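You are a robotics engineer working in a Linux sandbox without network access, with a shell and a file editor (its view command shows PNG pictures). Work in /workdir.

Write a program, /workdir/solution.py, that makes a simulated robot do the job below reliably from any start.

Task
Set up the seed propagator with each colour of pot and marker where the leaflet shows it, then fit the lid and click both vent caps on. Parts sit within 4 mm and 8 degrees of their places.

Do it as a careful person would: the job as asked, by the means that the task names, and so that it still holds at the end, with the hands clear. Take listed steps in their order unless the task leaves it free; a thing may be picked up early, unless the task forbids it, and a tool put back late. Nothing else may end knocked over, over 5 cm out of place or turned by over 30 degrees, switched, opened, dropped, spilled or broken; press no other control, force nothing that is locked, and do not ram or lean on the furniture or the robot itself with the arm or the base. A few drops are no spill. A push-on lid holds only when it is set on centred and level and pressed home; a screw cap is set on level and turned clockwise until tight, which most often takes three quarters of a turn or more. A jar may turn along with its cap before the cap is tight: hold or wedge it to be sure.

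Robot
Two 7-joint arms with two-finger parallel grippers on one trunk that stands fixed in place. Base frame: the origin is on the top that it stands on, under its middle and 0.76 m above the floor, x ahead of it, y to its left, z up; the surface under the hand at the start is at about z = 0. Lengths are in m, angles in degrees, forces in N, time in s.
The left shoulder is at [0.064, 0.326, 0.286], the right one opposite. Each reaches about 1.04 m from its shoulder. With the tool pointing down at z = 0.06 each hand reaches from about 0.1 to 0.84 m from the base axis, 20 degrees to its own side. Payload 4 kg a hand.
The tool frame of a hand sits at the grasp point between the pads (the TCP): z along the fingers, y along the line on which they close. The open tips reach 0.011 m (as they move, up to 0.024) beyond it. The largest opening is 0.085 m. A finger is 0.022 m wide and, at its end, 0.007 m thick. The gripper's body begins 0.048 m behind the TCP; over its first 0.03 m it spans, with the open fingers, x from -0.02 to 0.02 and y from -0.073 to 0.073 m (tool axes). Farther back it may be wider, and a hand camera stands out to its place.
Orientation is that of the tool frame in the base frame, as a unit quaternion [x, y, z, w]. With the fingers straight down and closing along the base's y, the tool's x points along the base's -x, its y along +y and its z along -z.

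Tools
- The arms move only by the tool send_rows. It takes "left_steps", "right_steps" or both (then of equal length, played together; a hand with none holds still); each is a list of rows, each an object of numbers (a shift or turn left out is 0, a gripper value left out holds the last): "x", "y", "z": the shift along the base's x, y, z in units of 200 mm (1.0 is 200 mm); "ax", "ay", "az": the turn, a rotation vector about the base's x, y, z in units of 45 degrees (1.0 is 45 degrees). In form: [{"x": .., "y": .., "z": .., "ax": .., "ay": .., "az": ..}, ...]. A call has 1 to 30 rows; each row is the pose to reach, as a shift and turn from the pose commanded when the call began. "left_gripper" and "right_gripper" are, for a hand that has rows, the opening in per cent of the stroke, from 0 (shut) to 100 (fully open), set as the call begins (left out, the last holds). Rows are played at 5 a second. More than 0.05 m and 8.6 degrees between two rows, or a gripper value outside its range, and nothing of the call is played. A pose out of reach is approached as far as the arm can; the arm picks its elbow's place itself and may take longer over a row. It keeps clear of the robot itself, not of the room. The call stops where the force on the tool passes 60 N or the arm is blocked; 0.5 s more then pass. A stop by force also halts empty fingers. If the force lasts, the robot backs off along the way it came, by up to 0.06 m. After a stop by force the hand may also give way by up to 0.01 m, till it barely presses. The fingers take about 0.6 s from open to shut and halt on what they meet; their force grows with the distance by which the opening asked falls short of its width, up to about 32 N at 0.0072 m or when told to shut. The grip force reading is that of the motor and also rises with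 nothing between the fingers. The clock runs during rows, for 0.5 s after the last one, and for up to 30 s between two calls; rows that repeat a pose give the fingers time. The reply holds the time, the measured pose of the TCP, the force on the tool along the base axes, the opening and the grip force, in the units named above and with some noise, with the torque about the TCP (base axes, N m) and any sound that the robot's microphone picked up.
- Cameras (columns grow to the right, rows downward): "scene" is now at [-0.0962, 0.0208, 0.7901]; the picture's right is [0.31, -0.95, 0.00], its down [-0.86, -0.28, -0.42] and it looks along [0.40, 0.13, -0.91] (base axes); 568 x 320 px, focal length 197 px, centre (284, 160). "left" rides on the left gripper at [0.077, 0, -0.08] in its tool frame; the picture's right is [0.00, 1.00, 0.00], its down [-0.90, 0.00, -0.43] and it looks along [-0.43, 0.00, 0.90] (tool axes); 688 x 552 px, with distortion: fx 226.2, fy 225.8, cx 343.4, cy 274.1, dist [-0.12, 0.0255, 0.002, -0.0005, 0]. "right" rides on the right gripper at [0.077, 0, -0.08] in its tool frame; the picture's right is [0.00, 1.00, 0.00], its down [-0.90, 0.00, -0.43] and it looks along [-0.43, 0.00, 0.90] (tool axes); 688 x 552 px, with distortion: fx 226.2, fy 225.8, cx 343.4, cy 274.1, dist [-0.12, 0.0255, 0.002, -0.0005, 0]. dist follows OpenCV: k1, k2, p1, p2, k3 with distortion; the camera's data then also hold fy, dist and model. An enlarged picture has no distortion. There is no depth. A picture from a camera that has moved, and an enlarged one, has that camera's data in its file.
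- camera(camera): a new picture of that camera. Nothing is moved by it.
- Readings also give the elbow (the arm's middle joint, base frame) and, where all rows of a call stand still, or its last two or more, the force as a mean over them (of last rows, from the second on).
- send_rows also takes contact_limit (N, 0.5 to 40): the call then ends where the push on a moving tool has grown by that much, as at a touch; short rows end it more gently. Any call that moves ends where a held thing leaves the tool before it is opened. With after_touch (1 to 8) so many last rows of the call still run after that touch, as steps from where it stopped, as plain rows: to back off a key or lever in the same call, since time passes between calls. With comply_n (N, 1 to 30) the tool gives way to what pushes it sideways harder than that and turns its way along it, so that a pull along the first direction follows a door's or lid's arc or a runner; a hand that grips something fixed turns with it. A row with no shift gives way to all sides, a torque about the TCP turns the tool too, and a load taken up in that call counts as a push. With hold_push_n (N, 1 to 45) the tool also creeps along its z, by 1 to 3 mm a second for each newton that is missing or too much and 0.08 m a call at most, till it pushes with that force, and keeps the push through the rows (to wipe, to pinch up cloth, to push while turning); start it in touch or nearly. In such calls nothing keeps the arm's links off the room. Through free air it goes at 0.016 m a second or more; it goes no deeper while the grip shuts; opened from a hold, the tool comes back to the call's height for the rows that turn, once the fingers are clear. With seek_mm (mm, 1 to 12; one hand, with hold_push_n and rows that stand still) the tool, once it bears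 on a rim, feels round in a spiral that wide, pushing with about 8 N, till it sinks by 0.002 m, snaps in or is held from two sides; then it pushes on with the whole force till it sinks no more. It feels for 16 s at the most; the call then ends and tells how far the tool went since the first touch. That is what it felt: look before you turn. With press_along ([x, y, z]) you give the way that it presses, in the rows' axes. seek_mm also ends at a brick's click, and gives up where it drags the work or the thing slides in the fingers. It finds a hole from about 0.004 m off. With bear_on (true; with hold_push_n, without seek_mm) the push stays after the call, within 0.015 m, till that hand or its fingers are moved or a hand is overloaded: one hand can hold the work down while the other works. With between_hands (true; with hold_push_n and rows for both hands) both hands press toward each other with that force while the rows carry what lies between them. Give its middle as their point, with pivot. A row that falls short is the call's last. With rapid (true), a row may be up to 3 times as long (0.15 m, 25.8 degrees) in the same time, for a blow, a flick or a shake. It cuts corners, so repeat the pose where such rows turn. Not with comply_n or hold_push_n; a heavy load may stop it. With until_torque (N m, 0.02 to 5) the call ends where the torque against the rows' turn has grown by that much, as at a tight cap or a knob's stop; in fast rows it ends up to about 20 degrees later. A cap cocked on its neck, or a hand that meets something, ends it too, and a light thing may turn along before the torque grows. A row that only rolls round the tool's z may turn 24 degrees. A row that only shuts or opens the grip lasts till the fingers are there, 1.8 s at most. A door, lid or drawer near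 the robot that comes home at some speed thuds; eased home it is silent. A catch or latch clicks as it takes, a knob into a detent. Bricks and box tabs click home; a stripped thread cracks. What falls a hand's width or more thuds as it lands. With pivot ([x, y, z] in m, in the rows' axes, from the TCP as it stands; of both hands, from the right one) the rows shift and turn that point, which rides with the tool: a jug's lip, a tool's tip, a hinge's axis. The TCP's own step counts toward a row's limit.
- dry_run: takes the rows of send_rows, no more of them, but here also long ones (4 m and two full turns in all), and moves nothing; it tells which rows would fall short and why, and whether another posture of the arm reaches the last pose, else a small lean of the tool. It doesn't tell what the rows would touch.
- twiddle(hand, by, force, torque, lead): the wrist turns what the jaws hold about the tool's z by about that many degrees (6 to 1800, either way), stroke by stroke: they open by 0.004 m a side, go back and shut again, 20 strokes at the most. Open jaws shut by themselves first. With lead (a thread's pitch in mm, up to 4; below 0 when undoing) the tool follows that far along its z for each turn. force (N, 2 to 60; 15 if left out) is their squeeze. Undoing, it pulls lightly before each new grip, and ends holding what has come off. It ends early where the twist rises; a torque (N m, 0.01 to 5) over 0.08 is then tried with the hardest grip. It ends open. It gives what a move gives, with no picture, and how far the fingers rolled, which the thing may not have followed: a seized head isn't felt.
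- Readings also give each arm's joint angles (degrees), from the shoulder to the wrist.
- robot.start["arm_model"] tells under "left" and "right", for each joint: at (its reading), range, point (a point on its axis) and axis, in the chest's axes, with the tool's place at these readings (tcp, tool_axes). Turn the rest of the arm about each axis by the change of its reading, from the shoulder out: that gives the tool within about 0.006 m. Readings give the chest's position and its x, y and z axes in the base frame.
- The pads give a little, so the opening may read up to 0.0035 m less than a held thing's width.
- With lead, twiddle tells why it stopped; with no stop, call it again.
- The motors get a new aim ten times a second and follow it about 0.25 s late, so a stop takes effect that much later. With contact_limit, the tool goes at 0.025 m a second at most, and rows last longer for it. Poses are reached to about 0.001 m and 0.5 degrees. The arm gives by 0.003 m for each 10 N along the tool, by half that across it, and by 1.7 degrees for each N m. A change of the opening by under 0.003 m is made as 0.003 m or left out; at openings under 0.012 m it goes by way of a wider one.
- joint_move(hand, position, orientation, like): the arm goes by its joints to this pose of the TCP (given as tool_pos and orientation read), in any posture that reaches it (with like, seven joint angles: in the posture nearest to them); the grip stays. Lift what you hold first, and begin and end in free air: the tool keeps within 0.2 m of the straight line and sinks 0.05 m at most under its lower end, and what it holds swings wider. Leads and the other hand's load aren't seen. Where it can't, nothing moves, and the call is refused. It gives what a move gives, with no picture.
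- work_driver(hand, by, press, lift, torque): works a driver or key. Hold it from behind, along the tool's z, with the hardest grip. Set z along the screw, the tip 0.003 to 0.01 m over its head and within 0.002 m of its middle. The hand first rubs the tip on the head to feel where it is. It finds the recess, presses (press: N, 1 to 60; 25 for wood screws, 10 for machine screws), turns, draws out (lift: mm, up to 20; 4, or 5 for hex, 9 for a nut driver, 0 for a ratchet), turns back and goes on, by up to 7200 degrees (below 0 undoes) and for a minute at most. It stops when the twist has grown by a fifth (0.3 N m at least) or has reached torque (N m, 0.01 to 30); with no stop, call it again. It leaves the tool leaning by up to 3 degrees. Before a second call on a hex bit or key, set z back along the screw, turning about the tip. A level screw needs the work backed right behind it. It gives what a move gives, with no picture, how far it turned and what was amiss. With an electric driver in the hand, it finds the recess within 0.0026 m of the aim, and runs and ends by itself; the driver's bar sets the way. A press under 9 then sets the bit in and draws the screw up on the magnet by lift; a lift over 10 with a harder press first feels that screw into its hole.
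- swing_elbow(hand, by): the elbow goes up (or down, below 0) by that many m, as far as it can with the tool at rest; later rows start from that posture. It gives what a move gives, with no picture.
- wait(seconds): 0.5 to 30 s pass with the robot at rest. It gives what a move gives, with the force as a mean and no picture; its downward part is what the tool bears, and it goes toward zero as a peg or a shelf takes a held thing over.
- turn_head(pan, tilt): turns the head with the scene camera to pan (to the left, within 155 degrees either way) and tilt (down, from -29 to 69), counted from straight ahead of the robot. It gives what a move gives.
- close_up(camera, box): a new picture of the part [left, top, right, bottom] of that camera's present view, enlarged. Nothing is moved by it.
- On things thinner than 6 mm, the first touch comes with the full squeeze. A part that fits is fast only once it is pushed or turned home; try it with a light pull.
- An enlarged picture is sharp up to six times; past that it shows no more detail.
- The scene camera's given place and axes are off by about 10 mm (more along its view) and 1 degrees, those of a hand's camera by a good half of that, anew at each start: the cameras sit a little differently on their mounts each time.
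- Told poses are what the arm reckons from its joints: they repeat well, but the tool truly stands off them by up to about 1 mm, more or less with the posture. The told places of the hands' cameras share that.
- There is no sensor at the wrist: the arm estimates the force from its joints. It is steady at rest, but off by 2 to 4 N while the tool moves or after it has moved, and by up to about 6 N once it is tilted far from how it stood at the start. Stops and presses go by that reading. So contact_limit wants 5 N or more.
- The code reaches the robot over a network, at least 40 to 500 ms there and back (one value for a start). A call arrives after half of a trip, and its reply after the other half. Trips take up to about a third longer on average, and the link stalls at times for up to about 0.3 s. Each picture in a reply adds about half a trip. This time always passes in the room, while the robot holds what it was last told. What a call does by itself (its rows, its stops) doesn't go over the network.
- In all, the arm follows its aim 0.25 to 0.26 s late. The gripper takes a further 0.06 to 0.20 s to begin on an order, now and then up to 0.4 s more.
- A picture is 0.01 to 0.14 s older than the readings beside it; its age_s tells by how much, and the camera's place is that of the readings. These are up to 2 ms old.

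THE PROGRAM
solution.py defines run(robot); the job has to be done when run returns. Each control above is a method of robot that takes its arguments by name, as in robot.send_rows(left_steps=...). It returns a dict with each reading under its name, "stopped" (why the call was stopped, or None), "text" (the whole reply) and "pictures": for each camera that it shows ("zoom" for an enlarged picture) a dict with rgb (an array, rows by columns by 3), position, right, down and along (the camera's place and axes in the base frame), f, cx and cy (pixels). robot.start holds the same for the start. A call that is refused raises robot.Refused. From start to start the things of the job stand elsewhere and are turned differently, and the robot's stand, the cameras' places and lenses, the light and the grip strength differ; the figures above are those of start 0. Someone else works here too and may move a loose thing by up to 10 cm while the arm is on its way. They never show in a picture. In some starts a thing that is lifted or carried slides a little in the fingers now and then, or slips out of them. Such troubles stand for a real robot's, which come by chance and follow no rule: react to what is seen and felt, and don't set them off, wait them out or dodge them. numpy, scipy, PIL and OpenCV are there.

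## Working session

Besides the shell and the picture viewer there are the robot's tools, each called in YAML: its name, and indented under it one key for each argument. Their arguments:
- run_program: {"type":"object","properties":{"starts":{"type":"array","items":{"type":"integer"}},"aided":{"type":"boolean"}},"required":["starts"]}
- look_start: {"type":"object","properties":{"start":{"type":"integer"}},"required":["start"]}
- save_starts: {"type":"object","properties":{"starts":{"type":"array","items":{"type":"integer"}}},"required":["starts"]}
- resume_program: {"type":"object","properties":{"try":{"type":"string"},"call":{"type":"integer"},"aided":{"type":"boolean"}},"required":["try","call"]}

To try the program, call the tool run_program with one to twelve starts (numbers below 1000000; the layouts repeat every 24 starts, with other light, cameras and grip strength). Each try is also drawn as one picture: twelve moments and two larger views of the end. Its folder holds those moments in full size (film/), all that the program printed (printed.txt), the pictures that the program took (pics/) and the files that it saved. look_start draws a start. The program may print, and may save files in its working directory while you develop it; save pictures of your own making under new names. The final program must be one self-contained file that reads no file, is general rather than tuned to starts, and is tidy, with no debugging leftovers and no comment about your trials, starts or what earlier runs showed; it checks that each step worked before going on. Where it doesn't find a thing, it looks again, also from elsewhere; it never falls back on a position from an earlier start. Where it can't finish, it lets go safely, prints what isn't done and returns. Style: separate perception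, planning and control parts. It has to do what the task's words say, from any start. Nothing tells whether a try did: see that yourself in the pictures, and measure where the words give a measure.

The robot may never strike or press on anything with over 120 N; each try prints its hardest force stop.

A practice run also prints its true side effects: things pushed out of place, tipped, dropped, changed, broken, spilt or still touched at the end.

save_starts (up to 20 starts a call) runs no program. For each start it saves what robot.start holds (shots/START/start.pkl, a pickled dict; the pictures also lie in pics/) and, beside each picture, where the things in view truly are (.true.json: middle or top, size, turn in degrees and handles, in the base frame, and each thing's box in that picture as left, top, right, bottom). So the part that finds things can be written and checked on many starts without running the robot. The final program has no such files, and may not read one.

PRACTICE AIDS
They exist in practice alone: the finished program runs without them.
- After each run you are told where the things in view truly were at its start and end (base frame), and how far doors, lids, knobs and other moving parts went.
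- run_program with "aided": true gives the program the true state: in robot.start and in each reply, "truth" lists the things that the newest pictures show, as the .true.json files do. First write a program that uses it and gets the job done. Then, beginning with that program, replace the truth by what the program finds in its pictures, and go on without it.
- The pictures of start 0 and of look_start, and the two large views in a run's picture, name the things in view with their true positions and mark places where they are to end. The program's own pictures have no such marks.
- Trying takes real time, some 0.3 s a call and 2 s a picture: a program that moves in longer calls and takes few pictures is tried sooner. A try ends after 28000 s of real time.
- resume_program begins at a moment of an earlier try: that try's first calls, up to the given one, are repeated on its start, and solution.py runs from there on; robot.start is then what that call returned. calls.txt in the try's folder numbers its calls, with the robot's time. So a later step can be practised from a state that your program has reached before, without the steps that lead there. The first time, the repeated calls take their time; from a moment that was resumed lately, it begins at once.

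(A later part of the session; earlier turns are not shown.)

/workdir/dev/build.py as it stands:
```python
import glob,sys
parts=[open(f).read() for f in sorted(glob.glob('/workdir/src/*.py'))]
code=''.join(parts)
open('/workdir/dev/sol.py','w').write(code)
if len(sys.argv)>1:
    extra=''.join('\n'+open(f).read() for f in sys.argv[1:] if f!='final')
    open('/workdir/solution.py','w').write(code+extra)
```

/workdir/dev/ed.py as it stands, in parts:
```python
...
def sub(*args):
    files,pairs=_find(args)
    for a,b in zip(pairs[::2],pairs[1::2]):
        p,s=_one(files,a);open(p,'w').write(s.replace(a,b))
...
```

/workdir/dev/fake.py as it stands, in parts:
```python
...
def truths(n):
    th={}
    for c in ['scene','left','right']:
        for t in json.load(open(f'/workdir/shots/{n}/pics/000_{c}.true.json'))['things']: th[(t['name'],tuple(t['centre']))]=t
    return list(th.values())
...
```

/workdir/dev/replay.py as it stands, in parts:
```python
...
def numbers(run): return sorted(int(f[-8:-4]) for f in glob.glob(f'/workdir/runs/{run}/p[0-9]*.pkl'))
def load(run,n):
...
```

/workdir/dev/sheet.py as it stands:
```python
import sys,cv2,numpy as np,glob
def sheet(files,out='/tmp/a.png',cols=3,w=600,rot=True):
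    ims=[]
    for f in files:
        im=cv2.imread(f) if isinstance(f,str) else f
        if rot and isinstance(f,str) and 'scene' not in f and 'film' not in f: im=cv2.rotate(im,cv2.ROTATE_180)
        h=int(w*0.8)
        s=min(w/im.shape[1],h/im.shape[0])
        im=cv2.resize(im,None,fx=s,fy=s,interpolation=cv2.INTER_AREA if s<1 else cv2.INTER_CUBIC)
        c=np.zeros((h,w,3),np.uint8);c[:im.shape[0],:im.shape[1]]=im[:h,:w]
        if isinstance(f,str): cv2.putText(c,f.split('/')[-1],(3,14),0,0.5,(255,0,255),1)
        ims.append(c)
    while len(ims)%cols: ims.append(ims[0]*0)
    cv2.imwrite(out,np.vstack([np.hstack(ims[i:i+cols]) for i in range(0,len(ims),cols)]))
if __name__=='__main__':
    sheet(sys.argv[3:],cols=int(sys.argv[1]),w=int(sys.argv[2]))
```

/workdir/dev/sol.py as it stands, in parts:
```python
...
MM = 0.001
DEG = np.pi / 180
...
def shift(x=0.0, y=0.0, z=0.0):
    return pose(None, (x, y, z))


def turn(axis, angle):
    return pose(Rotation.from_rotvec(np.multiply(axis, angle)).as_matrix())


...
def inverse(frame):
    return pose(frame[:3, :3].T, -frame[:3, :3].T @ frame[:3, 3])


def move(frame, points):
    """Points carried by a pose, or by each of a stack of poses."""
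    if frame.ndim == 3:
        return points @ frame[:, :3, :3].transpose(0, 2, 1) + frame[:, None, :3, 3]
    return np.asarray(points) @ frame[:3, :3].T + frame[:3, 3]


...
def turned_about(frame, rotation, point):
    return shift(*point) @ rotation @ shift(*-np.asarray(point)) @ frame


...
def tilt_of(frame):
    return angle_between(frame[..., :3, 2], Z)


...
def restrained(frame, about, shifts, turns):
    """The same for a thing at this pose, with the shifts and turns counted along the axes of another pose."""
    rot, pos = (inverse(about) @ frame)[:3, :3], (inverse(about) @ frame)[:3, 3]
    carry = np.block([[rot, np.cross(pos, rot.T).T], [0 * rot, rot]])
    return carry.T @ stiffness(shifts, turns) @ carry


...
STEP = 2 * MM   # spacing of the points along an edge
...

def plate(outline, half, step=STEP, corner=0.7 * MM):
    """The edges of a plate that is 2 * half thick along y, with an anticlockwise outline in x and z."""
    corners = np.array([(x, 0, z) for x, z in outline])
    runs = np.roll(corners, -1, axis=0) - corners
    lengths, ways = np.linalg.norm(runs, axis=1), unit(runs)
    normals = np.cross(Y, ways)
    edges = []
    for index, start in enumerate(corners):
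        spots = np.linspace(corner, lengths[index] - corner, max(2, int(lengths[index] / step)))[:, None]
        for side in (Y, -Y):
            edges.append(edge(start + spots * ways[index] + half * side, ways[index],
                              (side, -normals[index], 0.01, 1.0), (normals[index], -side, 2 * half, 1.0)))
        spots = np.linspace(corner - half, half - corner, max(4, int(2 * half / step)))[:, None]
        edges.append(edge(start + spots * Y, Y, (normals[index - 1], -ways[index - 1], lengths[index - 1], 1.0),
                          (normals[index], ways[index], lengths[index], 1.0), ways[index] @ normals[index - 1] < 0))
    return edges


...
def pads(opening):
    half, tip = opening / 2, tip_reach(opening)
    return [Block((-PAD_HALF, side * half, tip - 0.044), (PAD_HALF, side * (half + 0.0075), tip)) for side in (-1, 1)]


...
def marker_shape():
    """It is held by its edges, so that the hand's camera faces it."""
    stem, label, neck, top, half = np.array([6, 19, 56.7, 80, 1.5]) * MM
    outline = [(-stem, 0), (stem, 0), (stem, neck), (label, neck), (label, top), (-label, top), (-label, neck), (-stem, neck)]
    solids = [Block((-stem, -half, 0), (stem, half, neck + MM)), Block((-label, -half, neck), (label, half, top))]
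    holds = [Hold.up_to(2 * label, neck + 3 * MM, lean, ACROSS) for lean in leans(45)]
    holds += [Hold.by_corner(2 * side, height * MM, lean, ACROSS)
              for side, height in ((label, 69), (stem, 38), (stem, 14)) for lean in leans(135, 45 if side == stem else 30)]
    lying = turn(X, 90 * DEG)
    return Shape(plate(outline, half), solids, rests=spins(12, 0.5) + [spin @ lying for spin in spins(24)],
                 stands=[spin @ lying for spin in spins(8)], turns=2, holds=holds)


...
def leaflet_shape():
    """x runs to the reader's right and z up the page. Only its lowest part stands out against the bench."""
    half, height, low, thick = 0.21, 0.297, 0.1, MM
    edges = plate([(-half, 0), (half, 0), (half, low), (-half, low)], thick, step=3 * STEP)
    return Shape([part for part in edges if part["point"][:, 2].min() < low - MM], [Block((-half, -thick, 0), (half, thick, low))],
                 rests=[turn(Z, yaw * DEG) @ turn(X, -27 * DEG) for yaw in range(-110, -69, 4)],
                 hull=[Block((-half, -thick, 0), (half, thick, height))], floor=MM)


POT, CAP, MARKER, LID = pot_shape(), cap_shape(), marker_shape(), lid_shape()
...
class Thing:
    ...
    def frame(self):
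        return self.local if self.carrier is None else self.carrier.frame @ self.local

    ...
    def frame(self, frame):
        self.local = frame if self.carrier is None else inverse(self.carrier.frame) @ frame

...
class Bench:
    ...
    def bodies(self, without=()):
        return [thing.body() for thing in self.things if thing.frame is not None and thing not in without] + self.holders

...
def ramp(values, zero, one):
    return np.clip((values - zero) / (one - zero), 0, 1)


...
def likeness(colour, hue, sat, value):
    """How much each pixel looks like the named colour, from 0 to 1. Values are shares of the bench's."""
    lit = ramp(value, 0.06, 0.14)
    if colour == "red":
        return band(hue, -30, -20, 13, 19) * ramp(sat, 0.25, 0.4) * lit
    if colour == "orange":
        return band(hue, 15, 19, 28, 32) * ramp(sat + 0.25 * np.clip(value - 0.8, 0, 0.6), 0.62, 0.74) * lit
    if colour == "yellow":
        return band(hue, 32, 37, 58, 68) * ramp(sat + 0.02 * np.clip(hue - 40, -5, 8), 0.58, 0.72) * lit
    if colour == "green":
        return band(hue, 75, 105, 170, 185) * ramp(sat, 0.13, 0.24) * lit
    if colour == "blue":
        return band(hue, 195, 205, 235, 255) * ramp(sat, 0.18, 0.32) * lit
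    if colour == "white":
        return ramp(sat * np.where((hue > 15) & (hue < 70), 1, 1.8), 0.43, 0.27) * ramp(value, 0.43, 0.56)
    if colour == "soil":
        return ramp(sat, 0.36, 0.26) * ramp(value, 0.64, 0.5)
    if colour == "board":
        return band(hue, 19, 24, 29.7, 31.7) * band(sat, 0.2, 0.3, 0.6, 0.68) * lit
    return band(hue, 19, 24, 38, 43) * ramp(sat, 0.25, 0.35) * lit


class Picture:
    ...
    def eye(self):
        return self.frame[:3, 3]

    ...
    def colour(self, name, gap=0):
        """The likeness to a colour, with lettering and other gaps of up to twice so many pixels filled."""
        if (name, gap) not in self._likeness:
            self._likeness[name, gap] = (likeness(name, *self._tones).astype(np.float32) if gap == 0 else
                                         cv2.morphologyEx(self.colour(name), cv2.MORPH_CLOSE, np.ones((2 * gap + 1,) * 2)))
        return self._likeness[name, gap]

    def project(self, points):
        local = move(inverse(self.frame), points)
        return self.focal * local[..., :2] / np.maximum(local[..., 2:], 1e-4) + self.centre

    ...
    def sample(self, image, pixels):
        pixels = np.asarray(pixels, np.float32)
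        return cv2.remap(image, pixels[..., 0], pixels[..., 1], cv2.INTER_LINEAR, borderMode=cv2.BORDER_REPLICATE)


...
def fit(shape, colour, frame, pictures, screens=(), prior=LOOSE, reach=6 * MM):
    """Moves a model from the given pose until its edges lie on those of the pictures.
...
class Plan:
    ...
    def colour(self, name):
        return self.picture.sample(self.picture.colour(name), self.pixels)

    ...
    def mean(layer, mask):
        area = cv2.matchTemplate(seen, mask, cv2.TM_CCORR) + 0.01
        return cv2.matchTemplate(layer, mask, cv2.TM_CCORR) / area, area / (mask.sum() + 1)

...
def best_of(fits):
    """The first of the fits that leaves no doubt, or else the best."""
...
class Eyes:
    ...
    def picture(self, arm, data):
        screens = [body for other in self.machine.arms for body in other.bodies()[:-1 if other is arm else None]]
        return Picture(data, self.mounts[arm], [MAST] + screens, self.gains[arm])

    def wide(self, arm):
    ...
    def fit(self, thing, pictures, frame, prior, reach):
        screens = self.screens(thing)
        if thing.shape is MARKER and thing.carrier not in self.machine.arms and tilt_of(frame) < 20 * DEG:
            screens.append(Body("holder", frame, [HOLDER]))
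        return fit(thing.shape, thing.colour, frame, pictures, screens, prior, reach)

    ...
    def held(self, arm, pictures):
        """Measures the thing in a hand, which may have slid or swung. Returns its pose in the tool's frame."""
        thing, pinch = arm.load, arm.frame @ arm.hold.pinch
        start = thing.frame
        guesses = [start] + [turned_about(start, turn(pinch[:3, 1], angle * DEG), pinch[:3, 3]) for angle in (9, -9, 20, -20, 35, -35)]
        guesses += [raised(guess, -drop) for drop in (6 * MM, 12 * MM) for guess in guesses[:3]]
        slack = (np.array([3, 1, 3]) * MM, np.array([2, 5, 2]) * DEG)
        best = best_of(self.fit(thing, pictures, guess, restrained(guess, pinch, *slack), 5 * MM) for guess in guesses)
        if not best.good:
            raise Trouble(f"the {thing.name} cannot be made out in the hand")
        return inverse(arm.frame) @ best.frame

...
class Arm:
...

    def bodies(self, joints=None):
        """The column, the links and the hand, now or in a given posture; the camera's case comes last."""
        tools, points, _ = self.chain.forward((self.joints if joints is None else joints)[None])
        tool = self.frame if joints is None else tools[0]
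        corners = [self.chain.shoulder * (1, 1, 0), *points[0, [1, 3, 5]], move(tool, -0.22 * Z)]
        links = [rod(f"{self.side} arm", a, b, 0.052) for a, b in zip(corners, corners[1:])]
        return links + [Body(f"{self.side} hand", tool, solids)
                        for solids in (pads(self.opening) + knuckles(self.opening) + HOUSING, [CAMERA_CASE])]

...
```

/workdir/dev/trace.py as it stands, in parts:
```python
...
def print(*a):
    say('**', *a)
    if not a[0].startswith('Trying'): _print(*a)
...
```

```bash
cd /workdir; ls runs | tr '\n' ' '; echo; ls dev; grep -n "held\|seize\|take\|\*\*" runs/013_start76/log.txt | cut -c1-200 | sed -n 20,90p
```

```text
002_start1 004_start0 005_start0 006_start0 006_start1 006_start2 006_start24 007_start0 008_start0 009_start0 010_start25 010_start29 010_start37 010_start46 011_start24 011_start25 011_start29 011_start36 012_start48 012_start49 012_start50 012_start51 012_start53 012_start56 012_start60 012_start61 013_start73 013_start75 013_start76 013_start77 013_start78 013_start80 013_start84 013_start85 
build.py
bundle.py
ed.py
fake.py
layouts.py
lib0.py
logs.sh
m2.py
m3.py
measure_base.py
replay.py
sheet.py
show.py
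sol.py
t_col.py
t_drop.py
t_fit.py
t_plan.py
t_search.py
t_wide.py
trace.py
viz.py
why.py
x1.py
x2.py
81:[204 369s 404r]   held q0.98 t0.67 n220 fits 1 change [-0.3  0.1 -0.1 -0.  -0.1 -0. ] err [ 0.1 -0.7 -0.3] tilt 0.2/0
86:[210 378s 417r] take yellow marker to base [327.8  39.4  16.3]
89:[218 392s 430r]   seize left lean 0 tool tilt 0 open 38.0 N 26.4
90:[223 399s 441r]   held q0.83 t0.56 n114 fits 13 change [-0.3  5.8  1.6  6.7 -0.3  0.2] err [-1.8  0.2  1. ] tilt 6.8/0 yaw 92.2/-88.0
92:[227 403s 447r]   held q0.76 t0.61 n114 fits 13 change [-0.1 -3.4 -8.8 -1.2 -0.2  0.1] err [ 1.1 -0.3 -8.7] tilt 1.1/7 yaw 92.4/-88.0
94:[231 407s 453r]   held FAILED 0.7894736842105263 err [ 1.   0.2 -8.6] tilt 0.2/6 yaw 92.0/-88.0
95:[231 407s 453r] ** Trying again: the yellow marker cannot be made out in the hand.
96:[234 410s 458r]   held q0.79 t0.46 n121 fits 13 change [ 0.2  0.   0.9  0.  -0.1  0.2] err [ 1.  -0.7 -8. ] tilt 0.1/6 yaw 92.2/-88.0
98:[238 414s 465r]   held q0.74 t0.51 n110 fits 13 change [-0.4 -0.1  0.3  0.4 -0.  -0.1] err [ 0.9 -0.2 -7.2] tilt 0.4/6 yaw 92.1/-88.0
101:[242 422s 476r] ** Trying again: the yellow marker does not go down into its place.
102:[245 424s 480r]   held q0.78 t0.49 n121 fits 13 change [-0.  -0.3  0.2  0.3 -0.   0.3] err [ 0.9 -0.7 -6.8] tilt 0.2/6 yaw 92.6/-88.0
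104:[249 429s 488r]   held q0.80 t0.53 n109 fits 13 change [-0.1  0.5  0.3  0.2 -0.1 -0.2] err [ 1.3 -0.1 -6.5] tilt 0.1/6 yaw 91.8/-89.0
107:[253 436s 499r] ** Trying again: the yellow marker does not go down into its place.
108:[256 439s 503r]   held q0.81 t0.49 n121 fits 13 change [ 0.1 -0.1  0.4  0.  -0.   0.2] err [ 1.   0.2 -6.3] tilt 0.3/5 yaw 92.2/-89.0
110:[260 444s 511r]   held q0.81 t0.54 n109 fits 13 change [-0.   1.4  0.4  0.9 -0.2 -0.3] err [ 0.5 -0.4 -6.3] tilt 0.7/6 yaw 92.0/-89.0
113:[264 451s 520r] ** Trying again: the yellow marker does not go down into its place.
114:[267 454s 525r]   held q0.80 t0.45 n122 fits 13 change [-0.3  0.6  0.5  0.1  0.2  0. ] err [ 1.4  0.1 -6.1] tilt 0.2/6 yaw 92.2/-89.0
116:[271 458s 532r]   held q0.81 t0.54 n109 fits 13 change [ 0.4 -0.6 -0.7 -0.3 -0.3 -0.2] err [ 1.3 -0.2 -7.2] tilt 0.5/6 yaw 92.0/-89.0
119:[275 466s 543r] ** Trying again: the yellow marker does not go down into its place.
120:[278 468s 548r]   held q0.78 t0.53 n120 fits 13 change [ 0.1 -0.6 -0.2 -0.   0.1  0.2] err [ 1.5  0.1 -6. ] tilt 0.1/6 yaw 92.4/-89.0
122:[282 473s 556r]   held q0.78 t0.55 n109 fits 13 change [-0.3  0.1 -0.5 -0.2 -0.1 -0.2] err [ 1.2 -0.1 -7.5] tilt 0.4/6 yaw 92.2/-89.0
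125:[286 480s 567r] ** Trying again: the yellow marker does not go down into its place.
126:[286 480s 567r] ** Putting off the yellow marker.
128:[293 497s 589r] take blue marker to base [331.1 -48.3  16.8]
131:[302 517s 607r]   seize left lean 0 tool tilt 0 open 38.0 N 25.7
132:[308 526s 623r]   held q0.91 t0.86 n107 fits 1 change [-0.8  0.1  0.1  0.  -0.1  0.2] err [-1.   0.2 -0.9] tilt 0.2/0 yaw 92.5/-88.0
134:[312 531s 631r]   held q0.98 t0.90 n107 fits 1 change [-0.  -0.5  0.8 -0.  -0.1 -0.2] err [ 0.2  0.  -0. ] tilt 0.3/0 yaw 91.8/-88.0
139:[318 540s 645r] take white marker to base [219.6  35.5  16.6]
142:[327 555s 658r] ** Trying again: the white marker has moved.
145:[332 562s 669r] take white marker to base [219.6  35.5  16.6]
148:[344 584s 687r] ** Trying again: the white marker has moved.
151:[351 594s 699r] take white marker to base [219.6  35.5  16.6]
154:[358 606s 711r]   seize right lean 0 tool tilt 0 open 38.0 N 25.8
155:[362 612s 721r]   held q0.96 t0.66 n122 fits 1 change [ 0.1  0.3  0.   0.3 -1.3  0.3] err [ 0.7 -1.5 -0.8] tilt 1.3/1 yaw 92.6/-88.0
157:[366 617s 728r]   held q0.98 t0.80 n122 fits 1 change [ 0.2 -0.1  0.6 -0.2 -0.2  0.3] err [ 1.  -1.6  0.3] tilt 0.5/1 yaw 93.5/-87.0
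162:[372 626s 742r] take red marker to base [224.6 -53.4  16.7]
165:[382 644s 756r]   seize left lean 0 tool tilt 0 open 38.0 N 26.2
166:[387 652s 767r]   held q0.92 t0.92 n108 fits 1 change [-0.3  0.5 -0.4 -0.3 -0.5  0.1] err [-0.9 -0.3 -1.8] tilt 0.5/1 yaw 92.8/-87.0
168:[391 656s 774r]   held q0.95 t0.93 n107 fits 1 change [-0.3 -0.2 -0.2 -0.1  0.   0.1] err [-0.7 -0.7 -1.4] tilt 0.1/0 yaw 92.3/-88.0
175:[403 675s 804r] ** Trying again: there is no way to get hold of the yellow marker for its place.
178:[407 686s 820r] ** Trying again: there is no way to get hold of the yellow marker for its place.
181:[411 697s 835r] ** Trying again: there is no way to get hold of the yellow marker for its place.
184:[415 706s 849r] ** Trying again: there is no way to get hold of the yellow marker for its place.
187:[419 718s 864r] ** Trying again: there is no way to get hold of the yellow marker for its place.
190:[423 726s 878r] ** Trying again: there is no way to get hold of the yellow marker for its place.
191:[423 726s 878r] ** Putting off the yellow marker.
194:[427 738s 893r] ** Trying again: there is no way to get hold of the yellow marker for its place.
197:[431 747s 907r] ** Trying again: there is no way to get hold of the yellow marker for its place.
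200:[435 757s 922r] ** Trying again: there is no way to get hold of the yellow marker for its place.
203:[439 768s 937r] ** Trying again: there is no way to get hold of the yellow marker for its place.
206:[443 779s 953r] ** Trying again: there is no way to get hold of the yellow marker for its place.
209:[447 789s 967r] ** Trying again: there is no way to get hold of the yellow marker for its place.
210:[447 789s 967r] ** Putting off the yellow marker.
211:[447 789s 967r] ** Stopped: not all parts could be fitted.
212:[449 801s 973r] ** Not done: yellow marker, lid, vent cap 1, vent cap 2.
```

```bash
cd /workdir; cat dev/t_fit.py dev/fake.py
```

```text
"""fits from disturbed poses on stored zooms: right/wrong acceptance"""
import sys;sys.path.insert(0,'/workdir/dev')
from replay import *
import collections,time
from multiprocessing import Pool
def work(run):
    out=[];rng=np.random.default_rng(0);ns=numbers(run)
    for n in ns:
        j,a,p=load(run,n)
        if j.wide or np.allclose(j.eyes.mounts[a],np.eye(4)): continue
        b=j.bench
        for th in b.parts+[b.base]:
            if th.carrier is not None: continue
            Ts=true_frames(j,th)
            if not Ts: continue
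            if th.shape is CAP: Ts=[min(Ts,key=lambda T:np.linalg.norm(p.project(move(T,CAP.middle))-p.centre))] if th is b.caps[0] else []
            for T in Ts:
                if tilt_of(T)>3*DEG: continue
                if th.shape is BASE: T=T
                mid=move(T,th.shape.middle);px=p.project(mid)
                if np.linalg.norm((px-p.size/2)/p.size)>.25 or np.linalg.norm(mid-p.eye)>.5: continue
                ex=[o for o in b.things if o is th or o.lost or (o.shape is CAP and th.shape is CAP)]
                if p.shows(move(T,th.shape.surface)+.002*Z,b.bodies(ex+b.boards)).mean()<.4: continue
                if th.shape is CAP:
                    for c in b.caps: c.lost=True
                for d in (4,15,40,'colour'):
                    col=th.colour
                    if d=='colour':
                        if th.shape not in (POT,MARKER): continue
                        th.colour=rng.choice([c for c in COLOURS if c!=col]);G=T
                    else:
                        an=rng.uniform(0,7);G=shift(d*MM*np.cos(an),d*MM*np.sin(an),0)@T@turn(Z,rng.normal()*d*.3*DEG)
                    f=j.eyes.resting(th,[p],G,8*MM,2*MM);th.colour=col
                    o,t=misfit(th.shape,f.frame,T)
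                    ok=o<5*MM and t<6*DEG and d!='colour'
                    out.append((th.name.split()[-1] if th.shape is not CAP else 'cap',d,ok,f.good,f.quality,f"{run},{n},{th.name} d{d} off {o/MM:.1f} {t/DEG:.0f} q {f.quality:.2f} n {f.count} tint {f.tint:.2f}",f.tint))
    return out
if __name__=='__main__':
    runs=[r.split('/')[-1] for x in sys.argv[1:] for r in sorted(glob.glob(f'/workdir/runs/{x}*'))]
    res=sum(Pool(2).map(work,runs,1),[])
    st=collections.defaultdict(list)
    for r in res:
        st[r[0]].append(r)
        if (r[1]==4 and not(r[2] and r[3])) or (r[3] and not r[2]): print('WRONG' if r[3] else 'miss ',r[5])
    for k,v in st.items():
        print(k,'near ok %.2f'%np.mean([r[2] and r[3] for r in v if r[1]==4]),len(v),'right q',np.round(np.percentile([r[4] for r in v if r[2]],[1,5,25,50]),2).tolist(),'wrong q',np.round(np.percentile([r[4] for r in v if not r[2] and r[1]!='colour'] or [0],[50,90,97,100]),2).tolist(),'tint right',np.round(np.percentile([r[6] for r in v if r[2] and r[1]==4],[0,2,10,50]),2).tolist(),'other colour',round(max([r[6] for r in v if r[1]=='colour']+[0]),2),'accepted wrong',sum(r[3] and not r[2] for r in v))
"""offline helpers: a start's robot stub and truth -> bench"""
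import pickle,json,numpy as np
from sol import *
class Stub:
    class Refused(Exception): pass
    def __init__(s,n): s.start=pickle.load(open(f'/workdir/shots/{n}/start.pkl','rb'))
def truths(n):
    th={}
    for c in ['scene','left','right']:
        for t in json.load(open(f'/workdir/shots/{n}/pics/000_{c}.true.json'))['things']: th[(t['name'],tuple(t['centre']))]=t
    return list(th.values())
MK=dict(kale='blue',pea='red',lettuce='yellow',leek='white')
def thing_of(bench,t,used=()):
    n=t['name']
    if n.endswith('seed pot'): return bench.pots[n.split()[0]]
    if 'marker' in n: return bench.markers[MK[n.split()[0]]]
    if n=='vent cap': return [c for c in bench.caps if c not in used][0]
    if n=='propagator base': return bench.base
    if n=='propagator lid': return bench.lid
    if n=='leaflet': return bench.leaflet
    if n=='seed pot board': return bench.boards[0]
    if n=='lid board': return bench.boards[1]
def true_frame(th,t):
    c=np.array(t['centre']);R=turn(Z,t['yaw']*DEG)
    if th.shape is LEAFLET: R=R@turn(X,-36*DEG)
    elif t.get('tilt'): R=R@turn(Y,t['tilt']*DEG)
    if th.shape is BOARD: c[2]=0.005
    return shift(*c)@R@shift(*-th.shape.middle)
def seed(bench,ts):
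    used=[]
    for t in ts:
        th=thing_of(bench,t,used)
        if th is not None: used.append(th);th.frame=true_frame(th,t)
```

```bash
cd /workdir; python3 dev/build.py; cat > dev/t_held.py <<'E'
"""held fits on stored pictures against truth"""
import sys;sys.path.insert(0,'/workdir/dev')
from replay import *
from multiprocessing import Pool
def work(run):
    out=[];rng=np.random.default_rng(0)
    for n in numbers(run):
        j,a,p=load(run,n)
        th=a.load
        if th is None or j.wide or KIND not in th.name: continue
        if np.linalg.norm((p.project(th.middle)-p.size/2)/p.size)>.2 or p.focal*th.shape.reach/np.linalg.norm(th.middle-p.eye)<80: continue
        ts=j.truth.get('caps') if th.shape is CAP else [j.truth[th.name]]
        t=min(ts,key=lambda t:np.linalg.norm(th.middle-t['centre']))
        loc=th.local.copy()
        if np.linalg.norm(th.middle-t['centre'])>3*MM: continue
        pinch=a.frame@a.hold.pinch
        for name,G in [('same',np.eye(4)),('swing',turned_about(np.eye(4),turn(pinch[:3,1],rng.choice([-1,1])*rng.uniform(5,15)*DEG),pinch[:3,3])),('slide',shift(z=rng.uniform(2,8)*MM))]:
            th.frame=G@a.frame@loc
            try:
                r=a.frame@j.eyes.held(a,[p]);e=move(r,th.shape.middle)-t['centre'];dt=abs(tilt_of(r)/DEG-t.get('tilt',0))
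                out.append((th.name,name,np.linalg.norm(e)<3*MM and dt<2.5,f"{run},{n},{th.name} {name} err {e/MM} tilt {tilt_of(r)/DEG:.1f}/{t.get('tilt')}"))
            except Trouble: out.append((th.name,name,False,f"{run},{n},{th.name} {name} FAILED"))
    return out
KIND=sys.argv[1]
if __name__=='__main__':
    runs=[r.split('/')[-1] for x in sys.argv[2:] for r in sorted(glob.glob(f'/workdir/runs/{x}*'))]
    res=sum(Pool(2).map(work,runs,1),[])
    for r in [r for r in res if not r[2]][:25]: print(r[3])
    for k in sorted({r[0] for r in res}): print(k,{m:f"{sum(r[2] for r in res if r[:2]==(k,m))}/{sum(r[:2]==(k,m) for r in res)}" for m in ('same','swing','slide')})
E
time python3 dev/t_held.py marker 013; python3 dev/show.py "013_start76,223,yellow marker" "013_start76,227,yellow marker"
```

```text
013_start73,201,yellow marker same err [-2.6 -0.5  0.3] tilt 6.4/1
013_start73,201,yellow marker swing err [-2.4 -0.5  0.5] tilt 6.4/1
013_start73,201,yellow marker slide err [-1.9 -0.5  1.4] tilt 6.7/1
013_start73,205,yellow marker same err [-1.7 -0.4  1.5] tilt 0.0/7
013_start73,205,yellow marker swing err [-0.4 -0.5  2.1] tilt 3.4/7
013_start73,209,yellow marker same err [-0.3 -0.1  1.8] tilt 4.5/7
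013_start73,209,yellow marker slide err [-0.1 -0.2  6.3] tilt 1.7/7
013_start73,213,yellow marker same err [-1.9 -0.2  2.5] tilt 5.0/2
013_start73,213,yellow marker swing err [-1.9 -0.2  2.5] tilt 5.1/2
013_start73,213,yellow marker slide err [-0.4 -0.4  5.5] tilt 6.3/2
013_start73,301,white marker slide err [ 0.8 -1.3  3.3] tilt 2.7/2
013_start73,309,white marker slide err [ 1.1 -1.   3.7] tilt 0.6/0
013_start73,365,yellow marker swing err [1.7 0.4 0. ] tilt 93.6/91
013_start73,365,yellow marker slide err [ 1.7 -0.5 -2.7] tilt 88.9/91
013_start73,394,yellow marker swing err [3.3 0.6 0.3] tilt 3.9/1
013_start73,402,yellow marker swing err [-0.1  1.2  0.1] tilt 3.7/1
013_start73,427,yellow marker same err [-1.9  0.1  1.7] tilt 7.3/1
013_start73,427,yellow marker swing err [-1.7  0.1  1.8] tilt 7.2/1
013_start73,431,yellow marker same err [ 0.1 -0.  -8.7] tilt 1.4/7
013_start73,431,yellow marker slide err [ 1.  -0.2  3.5] tilt 6.1/7
013_start73,483,yellow marker same FAILED
013_start73,483,yellow marker swing FAILED
013_start73,483,yellow marker slide FAILED
013_start73,486,yellow marker same err [  1.3  -5.9 -12.8] tilt 94.1/90
013_start73,486,yellow marker swing err [  1.1  -3.5 -16.8] tilt 103.9/90
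blue marker {'same': '14/14', 'swing': '10/14', 'slide': '12/14'}
red marker {'same': '13/16', 'swing': '13/16', 'slide': '14/16'}
white marker {'same': '30/30', 'swing': '26/30', 'slide': '27/30'}
yellow marker {'same': '24/44', 'swing': '17/44', 'slide': '24/44'}
013_start76 223 yellow marker 0.77 108 [327.5  39.2 129.6] 1.6153375371118524 [0.328, 0.039, 0.13]
013_start76 227 yellow marker 0.77 108 [329.   39.6 131.1] 3.083341451852349 [0.329, 0.04, 0.13]
real	0m20.957s
user	0m38.071s
sys	0m1.749s
```

View /tmp/a.png

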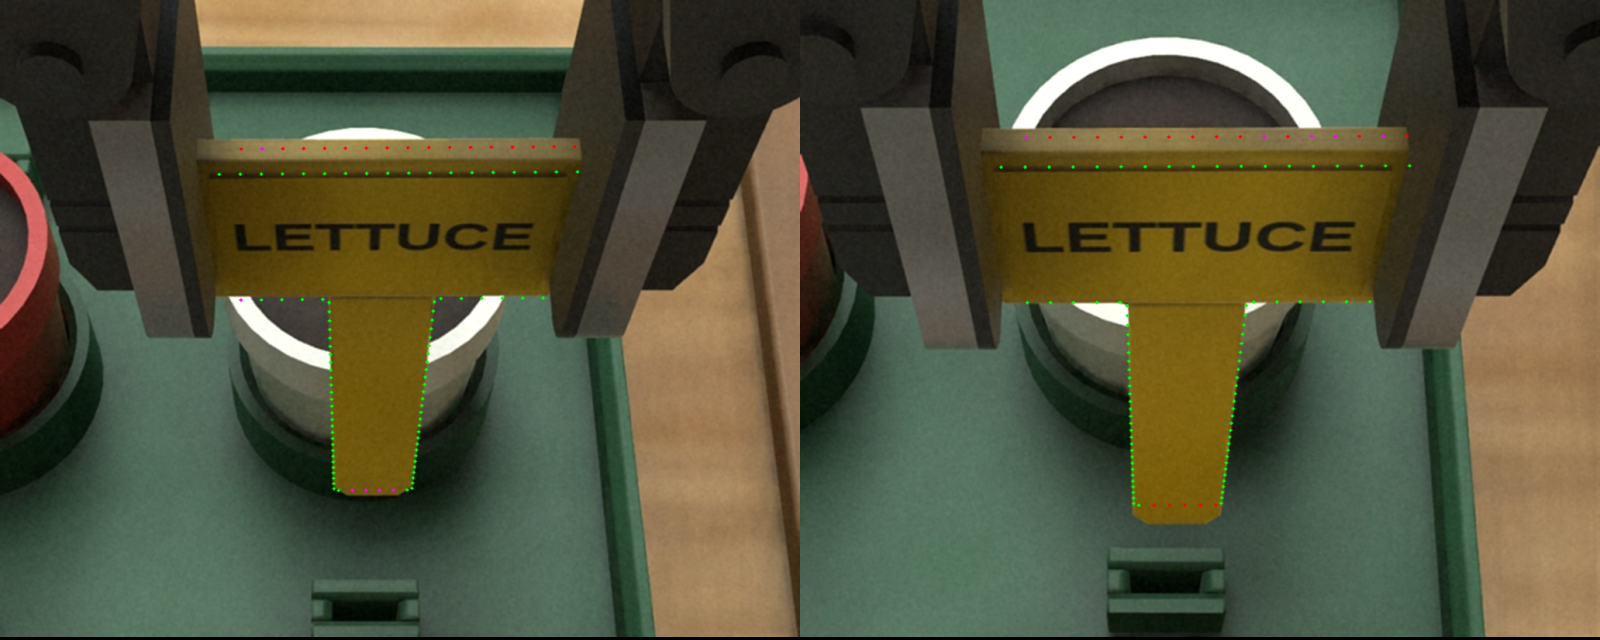

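```bash
cd /workdir; cat > /tmp/c.py <<'E'
import sys;sys.path.insert(0,'/workdir/dev')
from replay import *
np.set_printoptions(precision=2)
for run in sorted(glob.glob('/workdir/runs/013*')):
    run=run.split('/')[-1];done=set()
    for n in numbers(run):
        j,a,p=load(run,n);th=a.load
        if th is None or th.shape is not MARKER or j.wide or th.name in done or th.colour not in('yellow','white'): continue
        done.add(th.name)
        hsv=np.dstack(p._tones)
        top=p.sample(hsv,p.project(move(th.frame,np.array([[(x*MM,0,.080) for x in range(-12,12)]])))).mean(axis=(0,1))
        side=np.sign(move(inverse(th.frame),p.eye)[1])
        face=np.median(p.sample(hsv,p.project(move(th.frame,np.array([[(0,side*.0015,z*MM) for z in range(10,50)]]))))[0],axis=0)
        print(run,n,th.name,'top',top,'face',face)
    for n in numbers(run):
        j,a,p=load(run,n)
        if j.wide and a.side=='left':
            h,s,v=p._tones;m=(p.colour('wood')>.9)&p.inside
            print('   wood hue',np.percentile(h[m],[5,50,95,99]),'sat',np.percentile(s[m],[5,50,95,99]));break
E
python3 /tmp/c.py
```

```text
013_start73 201 yellow marker top [43.85  0.49  1.01] face [43.56  0.84  0.81]
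013_start73 292 white marker top [52.56  0.03  0.99] face [39.08  0.22  0.9 ]
   wood hue [27.06 31.78 34.22 34.79] sat [0.36 0.47 0.53 0.56]
013_start75 197 yellow marker top [44.31  0.57  1.09] face [45.12  0.89  1.03]
013_start75 243 white marker top [62.73  0.08  1.27] face [44.95  0.27  1.09]
   wood hue [29.33 33.65 36.84 37.7 ] sat [0.37 0.49 0.55 0.64]
013_start76 223 yellow marker top [43.97  0.47  0.82] face [45.19  0.88  0.62]
013_start76 362 white marker top [55.35  0.03  0.82] face [34.39  0.1   1.23]
   wood hue [28.36 33.4  36.1  37.05] sat [0.37 0.48 0.54 0.65]
013_start77 237 yellow marker top [44.62  0.45  0.97] face [45.38  0.92  0.67]
013_start77 357 white marker top [82.19  0.04  1.48] face [43.12  0.2   0.79]
   wood hue [29.35 34.15 36.1  36.9 ] sat [0.37 0.48 0.53 0.61]
013_start78 213 yellow marker top [45.41  0.8   0.89] face [45.61  0.82  1.44]
013_start78 261 white marker top [54.9   0.06  1.28] face [40.12  0.25  0.89]
   wood hue [28.4  32.89 35.22 36.12] sat [0.35 0.47 0.53 0.59]
013_start80 292 yellow marker top [41.65  0.64  0.6 ] face [43.81  0.88  0.73]
013_start80 403 white marker top [34.13  0.47  1.25] face [38.85  0.27  0.89]
   wood hue [29.07 32.89 34.83 35.67] sat [0.36 0.5  0.56 0.68]
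013_start84 196 yellow marker top [43.44  0.47  1.01] face [44.22  0.87  0.71]
013_start84 291 white marker top [49.03  0.08  0.83] face [40.51  0.12  1.28]
   wood hue [27.49 32.61 35.09 36.06] sat [0.36 0.47 0.52 0.55]
   wood hue [27.26 30.87 33.46 35.19] sat [0.37 0.52 0.58 0.72]
```

```bash
cd /workdir; cat dev/ed.py; cat > /tmp/e.py <<'E'
import sys;sys.path.insert(0,'/workdir/dev')
from ed import *
sub('ramp(sat + 0.02 * np.clip(hue - 40, -5, 8), 0.58, 0.72)','ramp(sat + 0.04 * np.clip(hue - 38, -3, 7), 0.6, 0.72)')
sub('''def plate(outline, half, step=STEP, corner=0.7 * MM):
    """The edges of a plate that is 2 * half thick along y, with an anticlockwise outline in x and z."""''',
'''def plate(outline, half, count, corner=1.5 * MM):
    """The edges, of so many points each, of a plate that is 2 * half thick along y.

    Its outline runs anticlockwise in x and z.
    """''',
'max(2, int(lengths[index] / step)))[:, None]','count)[:, None]',
'spots = np.linspace(corner - half, half - corner, max(4, int(2 * half / step)))[:, None]','spots = np.linspace(-half / 2, half / 2, 4)[:, None]',
'plate(outline, half), solids','plate(outline, half, 14), solids',
'thick, step=3 * STEP)','thick, 40)')
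sub('''        screens = [body for other in self.machine.arms for body in other.bodies()[:-1 if other is arm else None]]
''','''        screens = [body for other in self.machine.arms
                   for body in (other.bodies(spread=3 * MM)[:-1] if other is arm else other.bodies())]
''',
'''    def bodies(self, joints=None):
        """The column, the links and the hand, now or in a given posture; the camera's case comes last."""''',
'''    def bodies(self, joints=None, spread=0.0):
        """The column, the links and the hand, now or in a given posture; the camera's case comes last."""''',
'pads(self.opening) + knuckles','pads(self.opening + spread) + knuckles')
sub('''        best = best_of(self.fit(thing, pictures, guess, restrained(guess, pinch, *slack), 5 * MM) for guess in guesses)''',
'''        trials = [(start, 2 * MM)] + [(guess, 5 * MM) for guess in guesses]
        best = best_of(self.fit(thing, pictures, guess, restrained(guess, pinch, *slack), reach) for guess, reach in trials)''')
E
python3 /tmp/e.py; python3 dev/build.py; python3 dev/t_held.py marker 013
```

```text
"""sub(a,b,a,b...) / between(start,end,new): edit whichever src file holds the text; a first argument ending in .py names the file"""
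import glob
def _find(args):
    if args[0].endswith('.py'): return ['/workdir/'+args[0]],args[1:]
    return sorted(glob.glob('/workdir/src/*.py')),args
def _one(files,a):
    hits=[(p,open(p).read()) for p in files if a in open(p).read()]
    assert len(hits)==1 and hits[0][1].count(a)==1,(a,[(p,s.count(a)) for p,s in hits])
    return hits[0]
def sub(*args):
    files,pairs=_find(args)
    for a,b in zip(pairs[::2],pairs[1::2]):
        p,s=_one(files,a);open(p,'w').write(s.replace(a,b))
def between(*args):
    files,(start,end,new)=_find(args)
    p,s=_one(files,start);a=s.index(start);b=s.index(end,a+1) if end else len(s)
    open(p,'w').write(s[:a]+new+s[b:])
013_start73,201,yellow marker slide err [-2.3 -0.4 -2.4] tilt 0.8/1
013_start73,213,yellow marker swing FAILED
013_start73,270,blue marker same err [-2.8 -0.6 -2.5] tilt 0.8/0
013_start73,270,blue marker swing err [-2.8 -0.6 -2.5] tilt 0.8/0
013_start73,270,blue marker slide err [-2.8 -0.7 -2.5] tilt 0.8/0
013_start73,274,blue marker same err [-2.9  0.3 -2.4] tilt 0.7/0
013_start73,274,blue marker swing err [-2.9  0.3 -2.4] tilt 0.7/0
013_start73,293,white marker same err [-2.4  0.  -2. ] tilt 0.9/0
013_start73,293,white marker slide err [-2.6  0.1 -2.3] tilt 1.0/0
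013_start73,308,white marker same err [-2.6 -0.7 -2.4] tilt 0.8/0
013_start73,308,white marker swing err [-1.5 -0.8 -2.7] tilt 2.8/0
013_start73,308,white marker slide err [-2.5 -0.7 -2.3] tilt 0.7/0
013_start73,309,white marker same err [-2.6 -0.6 -1.9] tilt 0.9/0
013_start73,309,white marker swing err [-2.7 -0.6 -2. ] tilt 0.9/0
013_start73,332,red marker same err [-1.9 -0.  -2.5] tilt 1.6/0
013_start73,332,red marker swing err [-1.9 -0.  -2.5] tilt 1.6/0
013_start73,333,red marker same err [-2.3  0.1 -2.4] tilt 0.8/0
013_start73,333,red marker swing err [-2.4  0.1 -2.6] tilt 0.8/0
013_start73,336,red marker same err [-1.9 -0.7 -2.3] tilt 0.4/1
013_start73,336,red marker swing err [-2.  -0.7 -2.4] tilt 0.4/1
013_start73,336,red marker slide err [-2.2 -0.6 -2.6] tilt 0.3/1
013_start73,362,yellow marker swing err [ 1.1 -0.6 -2.7] tilt 88.3/90
013_start73,365,yellow marker same err [ 1.7  0.  -2.2] tilt 88.4/91
013_start73,365,yellow marker swing err [1.6 0.4 0.1] tilt 93.8/91
013_start73,365,yellow marker slide err [ 1.7  0.1 -2.1] tilt 88.5/91
blue marker {'same': '9/14', 'swing': '8/14', 'slide': '11/14'}
red marker {'same': '11/16', 'swing': '10/16', 'slide': '12/16'}
white marker {'same': '22/30', 'swing': '20/30', 'slide': '23/30'}
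yellow marker {'same': '34/44', 'swing': '25/44', 'slide': '26/44'}
```

```bash
cd /workdir; cat > /tmp/e.py <<'E'
import sys;sys.path.insert(0,'/workdir/dev')
from ed import *
sub('''        screens = [body for other in self.machine.arms
                   for body in (other.bodies(spread=3 * MM)[:-1] if other is arm else other.bodies())]
''','''        screens = [body for other in self.machine.arms for body in other.bodies()[:-1 if other is arm else None]]
''',
'''    def bodies(self, joints=None, spread=0.0):''','''    def bodies(self, joints=None):''',
'pads(self.opening + spread) + knuckles','pads(self.opening) + knuckles')
E
python3 /tmp/e.py; python3 dev/build.py; python3 dev/t_held.py marker 013; python3 -c "
import sys;sys.path.insert(0,'dev')
import fake
print([ (t['name'],t['size']) for t in fake.truths(0)])"
```

```text
013_start73,205,yellow marker slide err [ 2.3 -0.7  6.3] tilt 5.4/7
013_start73,209,yellow marker slide err [ 0.8 -0.3  3.7] tilt 6.0/7
013_start73,213,yellow marker slide err [ 0.5 -0.5  3.2] tilt 1.1/2
013_start73,292,white marker slide err [ 1.2 -0.3  3. ] tilt 0.6/0
013_start73,296,white marker slide err [ 1.  -1.3  2.8] tilt 1.0/0
013_start73,300,white marker slide err [ 0.7 -1.3  3. ] tilt 3.0/2
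013_start73,309,white marker slide err [ 1.5 -1.1  4.4] tilt 0.9/0
013_start73,312,white marker slide err [ 1.5 -0.9  3.4] tilt 1.0/0
013_start73,365,yellow marker swing err [ 1.6 -0.6 -3.6] tilt 87.2/91
013_start73,365,yellow marker slide err [ 1.6 -0.6 -3.6] tilt 87.3/91
013_start73,390,yellow marker slide err [ 3.   0.7 -0.7] tilt 3.0/1
013_start73,394,yellow marker swing err [3.7 0.6 0.3] tilt 3.9/1
013_start73,398,yellow marker swing err [3.1 0.1 0.1] tilt 4.9/3
013_start73,398,yellow marker slide err [3.2 0.  0.1] tilt 4.8/3
013_start73,402,yellow marker swing err [0.3 1.2 0.1] tilt 3.7/1
013_start73,431,yellow marker same err [ 0.8 -0.2  3.1] tilt 6.1/7
013_start73,431,yellow marker slide err [ 1.7 -0.3  5. ] tilt 5.7/7
013_start73,483,yellow marker same err [-0.2 -3.4 -3. ] tilt 84.3/90
013_start73,483,yellow marker swing err [  0.   -6.4 -12. ] tilt 90.7/90
013_start73,483,yellow marker slide err [-0.3 -2.4 -1.4] tilt 84.4/90
013_start73,486,yellow marker same err [-0.2 -3.4 -1.2] tilt 82.8/90
013_start73,486,yellow marker swing FAILED
013_start73,486,yellow marker slide err [-0.3 -2.1  0.2] tilt 84.4/90
013_start73,530,yellow marker swing err [ 3.9  0.6 -0.4] tilt 4.0/1
013_start73,530,yellow marker slide err [ 3.8  0.6 -0.4] tilt 4.2/1
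blue marker {'same': '13/14', 'swing': '11/14', 'slide': '9/14'}
red marker {'same': '16/16', 'swing': '15/16', 'slide': '13/16'}
white marker {'same': '30/30', 'swing': '26/30', 'slide': '17/30'}
yellow marker {'same': '38/44', 'swing': '25/44', 'slide': '22/44'}Traceback (most recent call last):
  File "<string>", line 4, in <module>
    print([ (t['name'],t['size']) for t in fake.truths(0)])
                       ~^^^^^^^^
KeyError: 'size'
```

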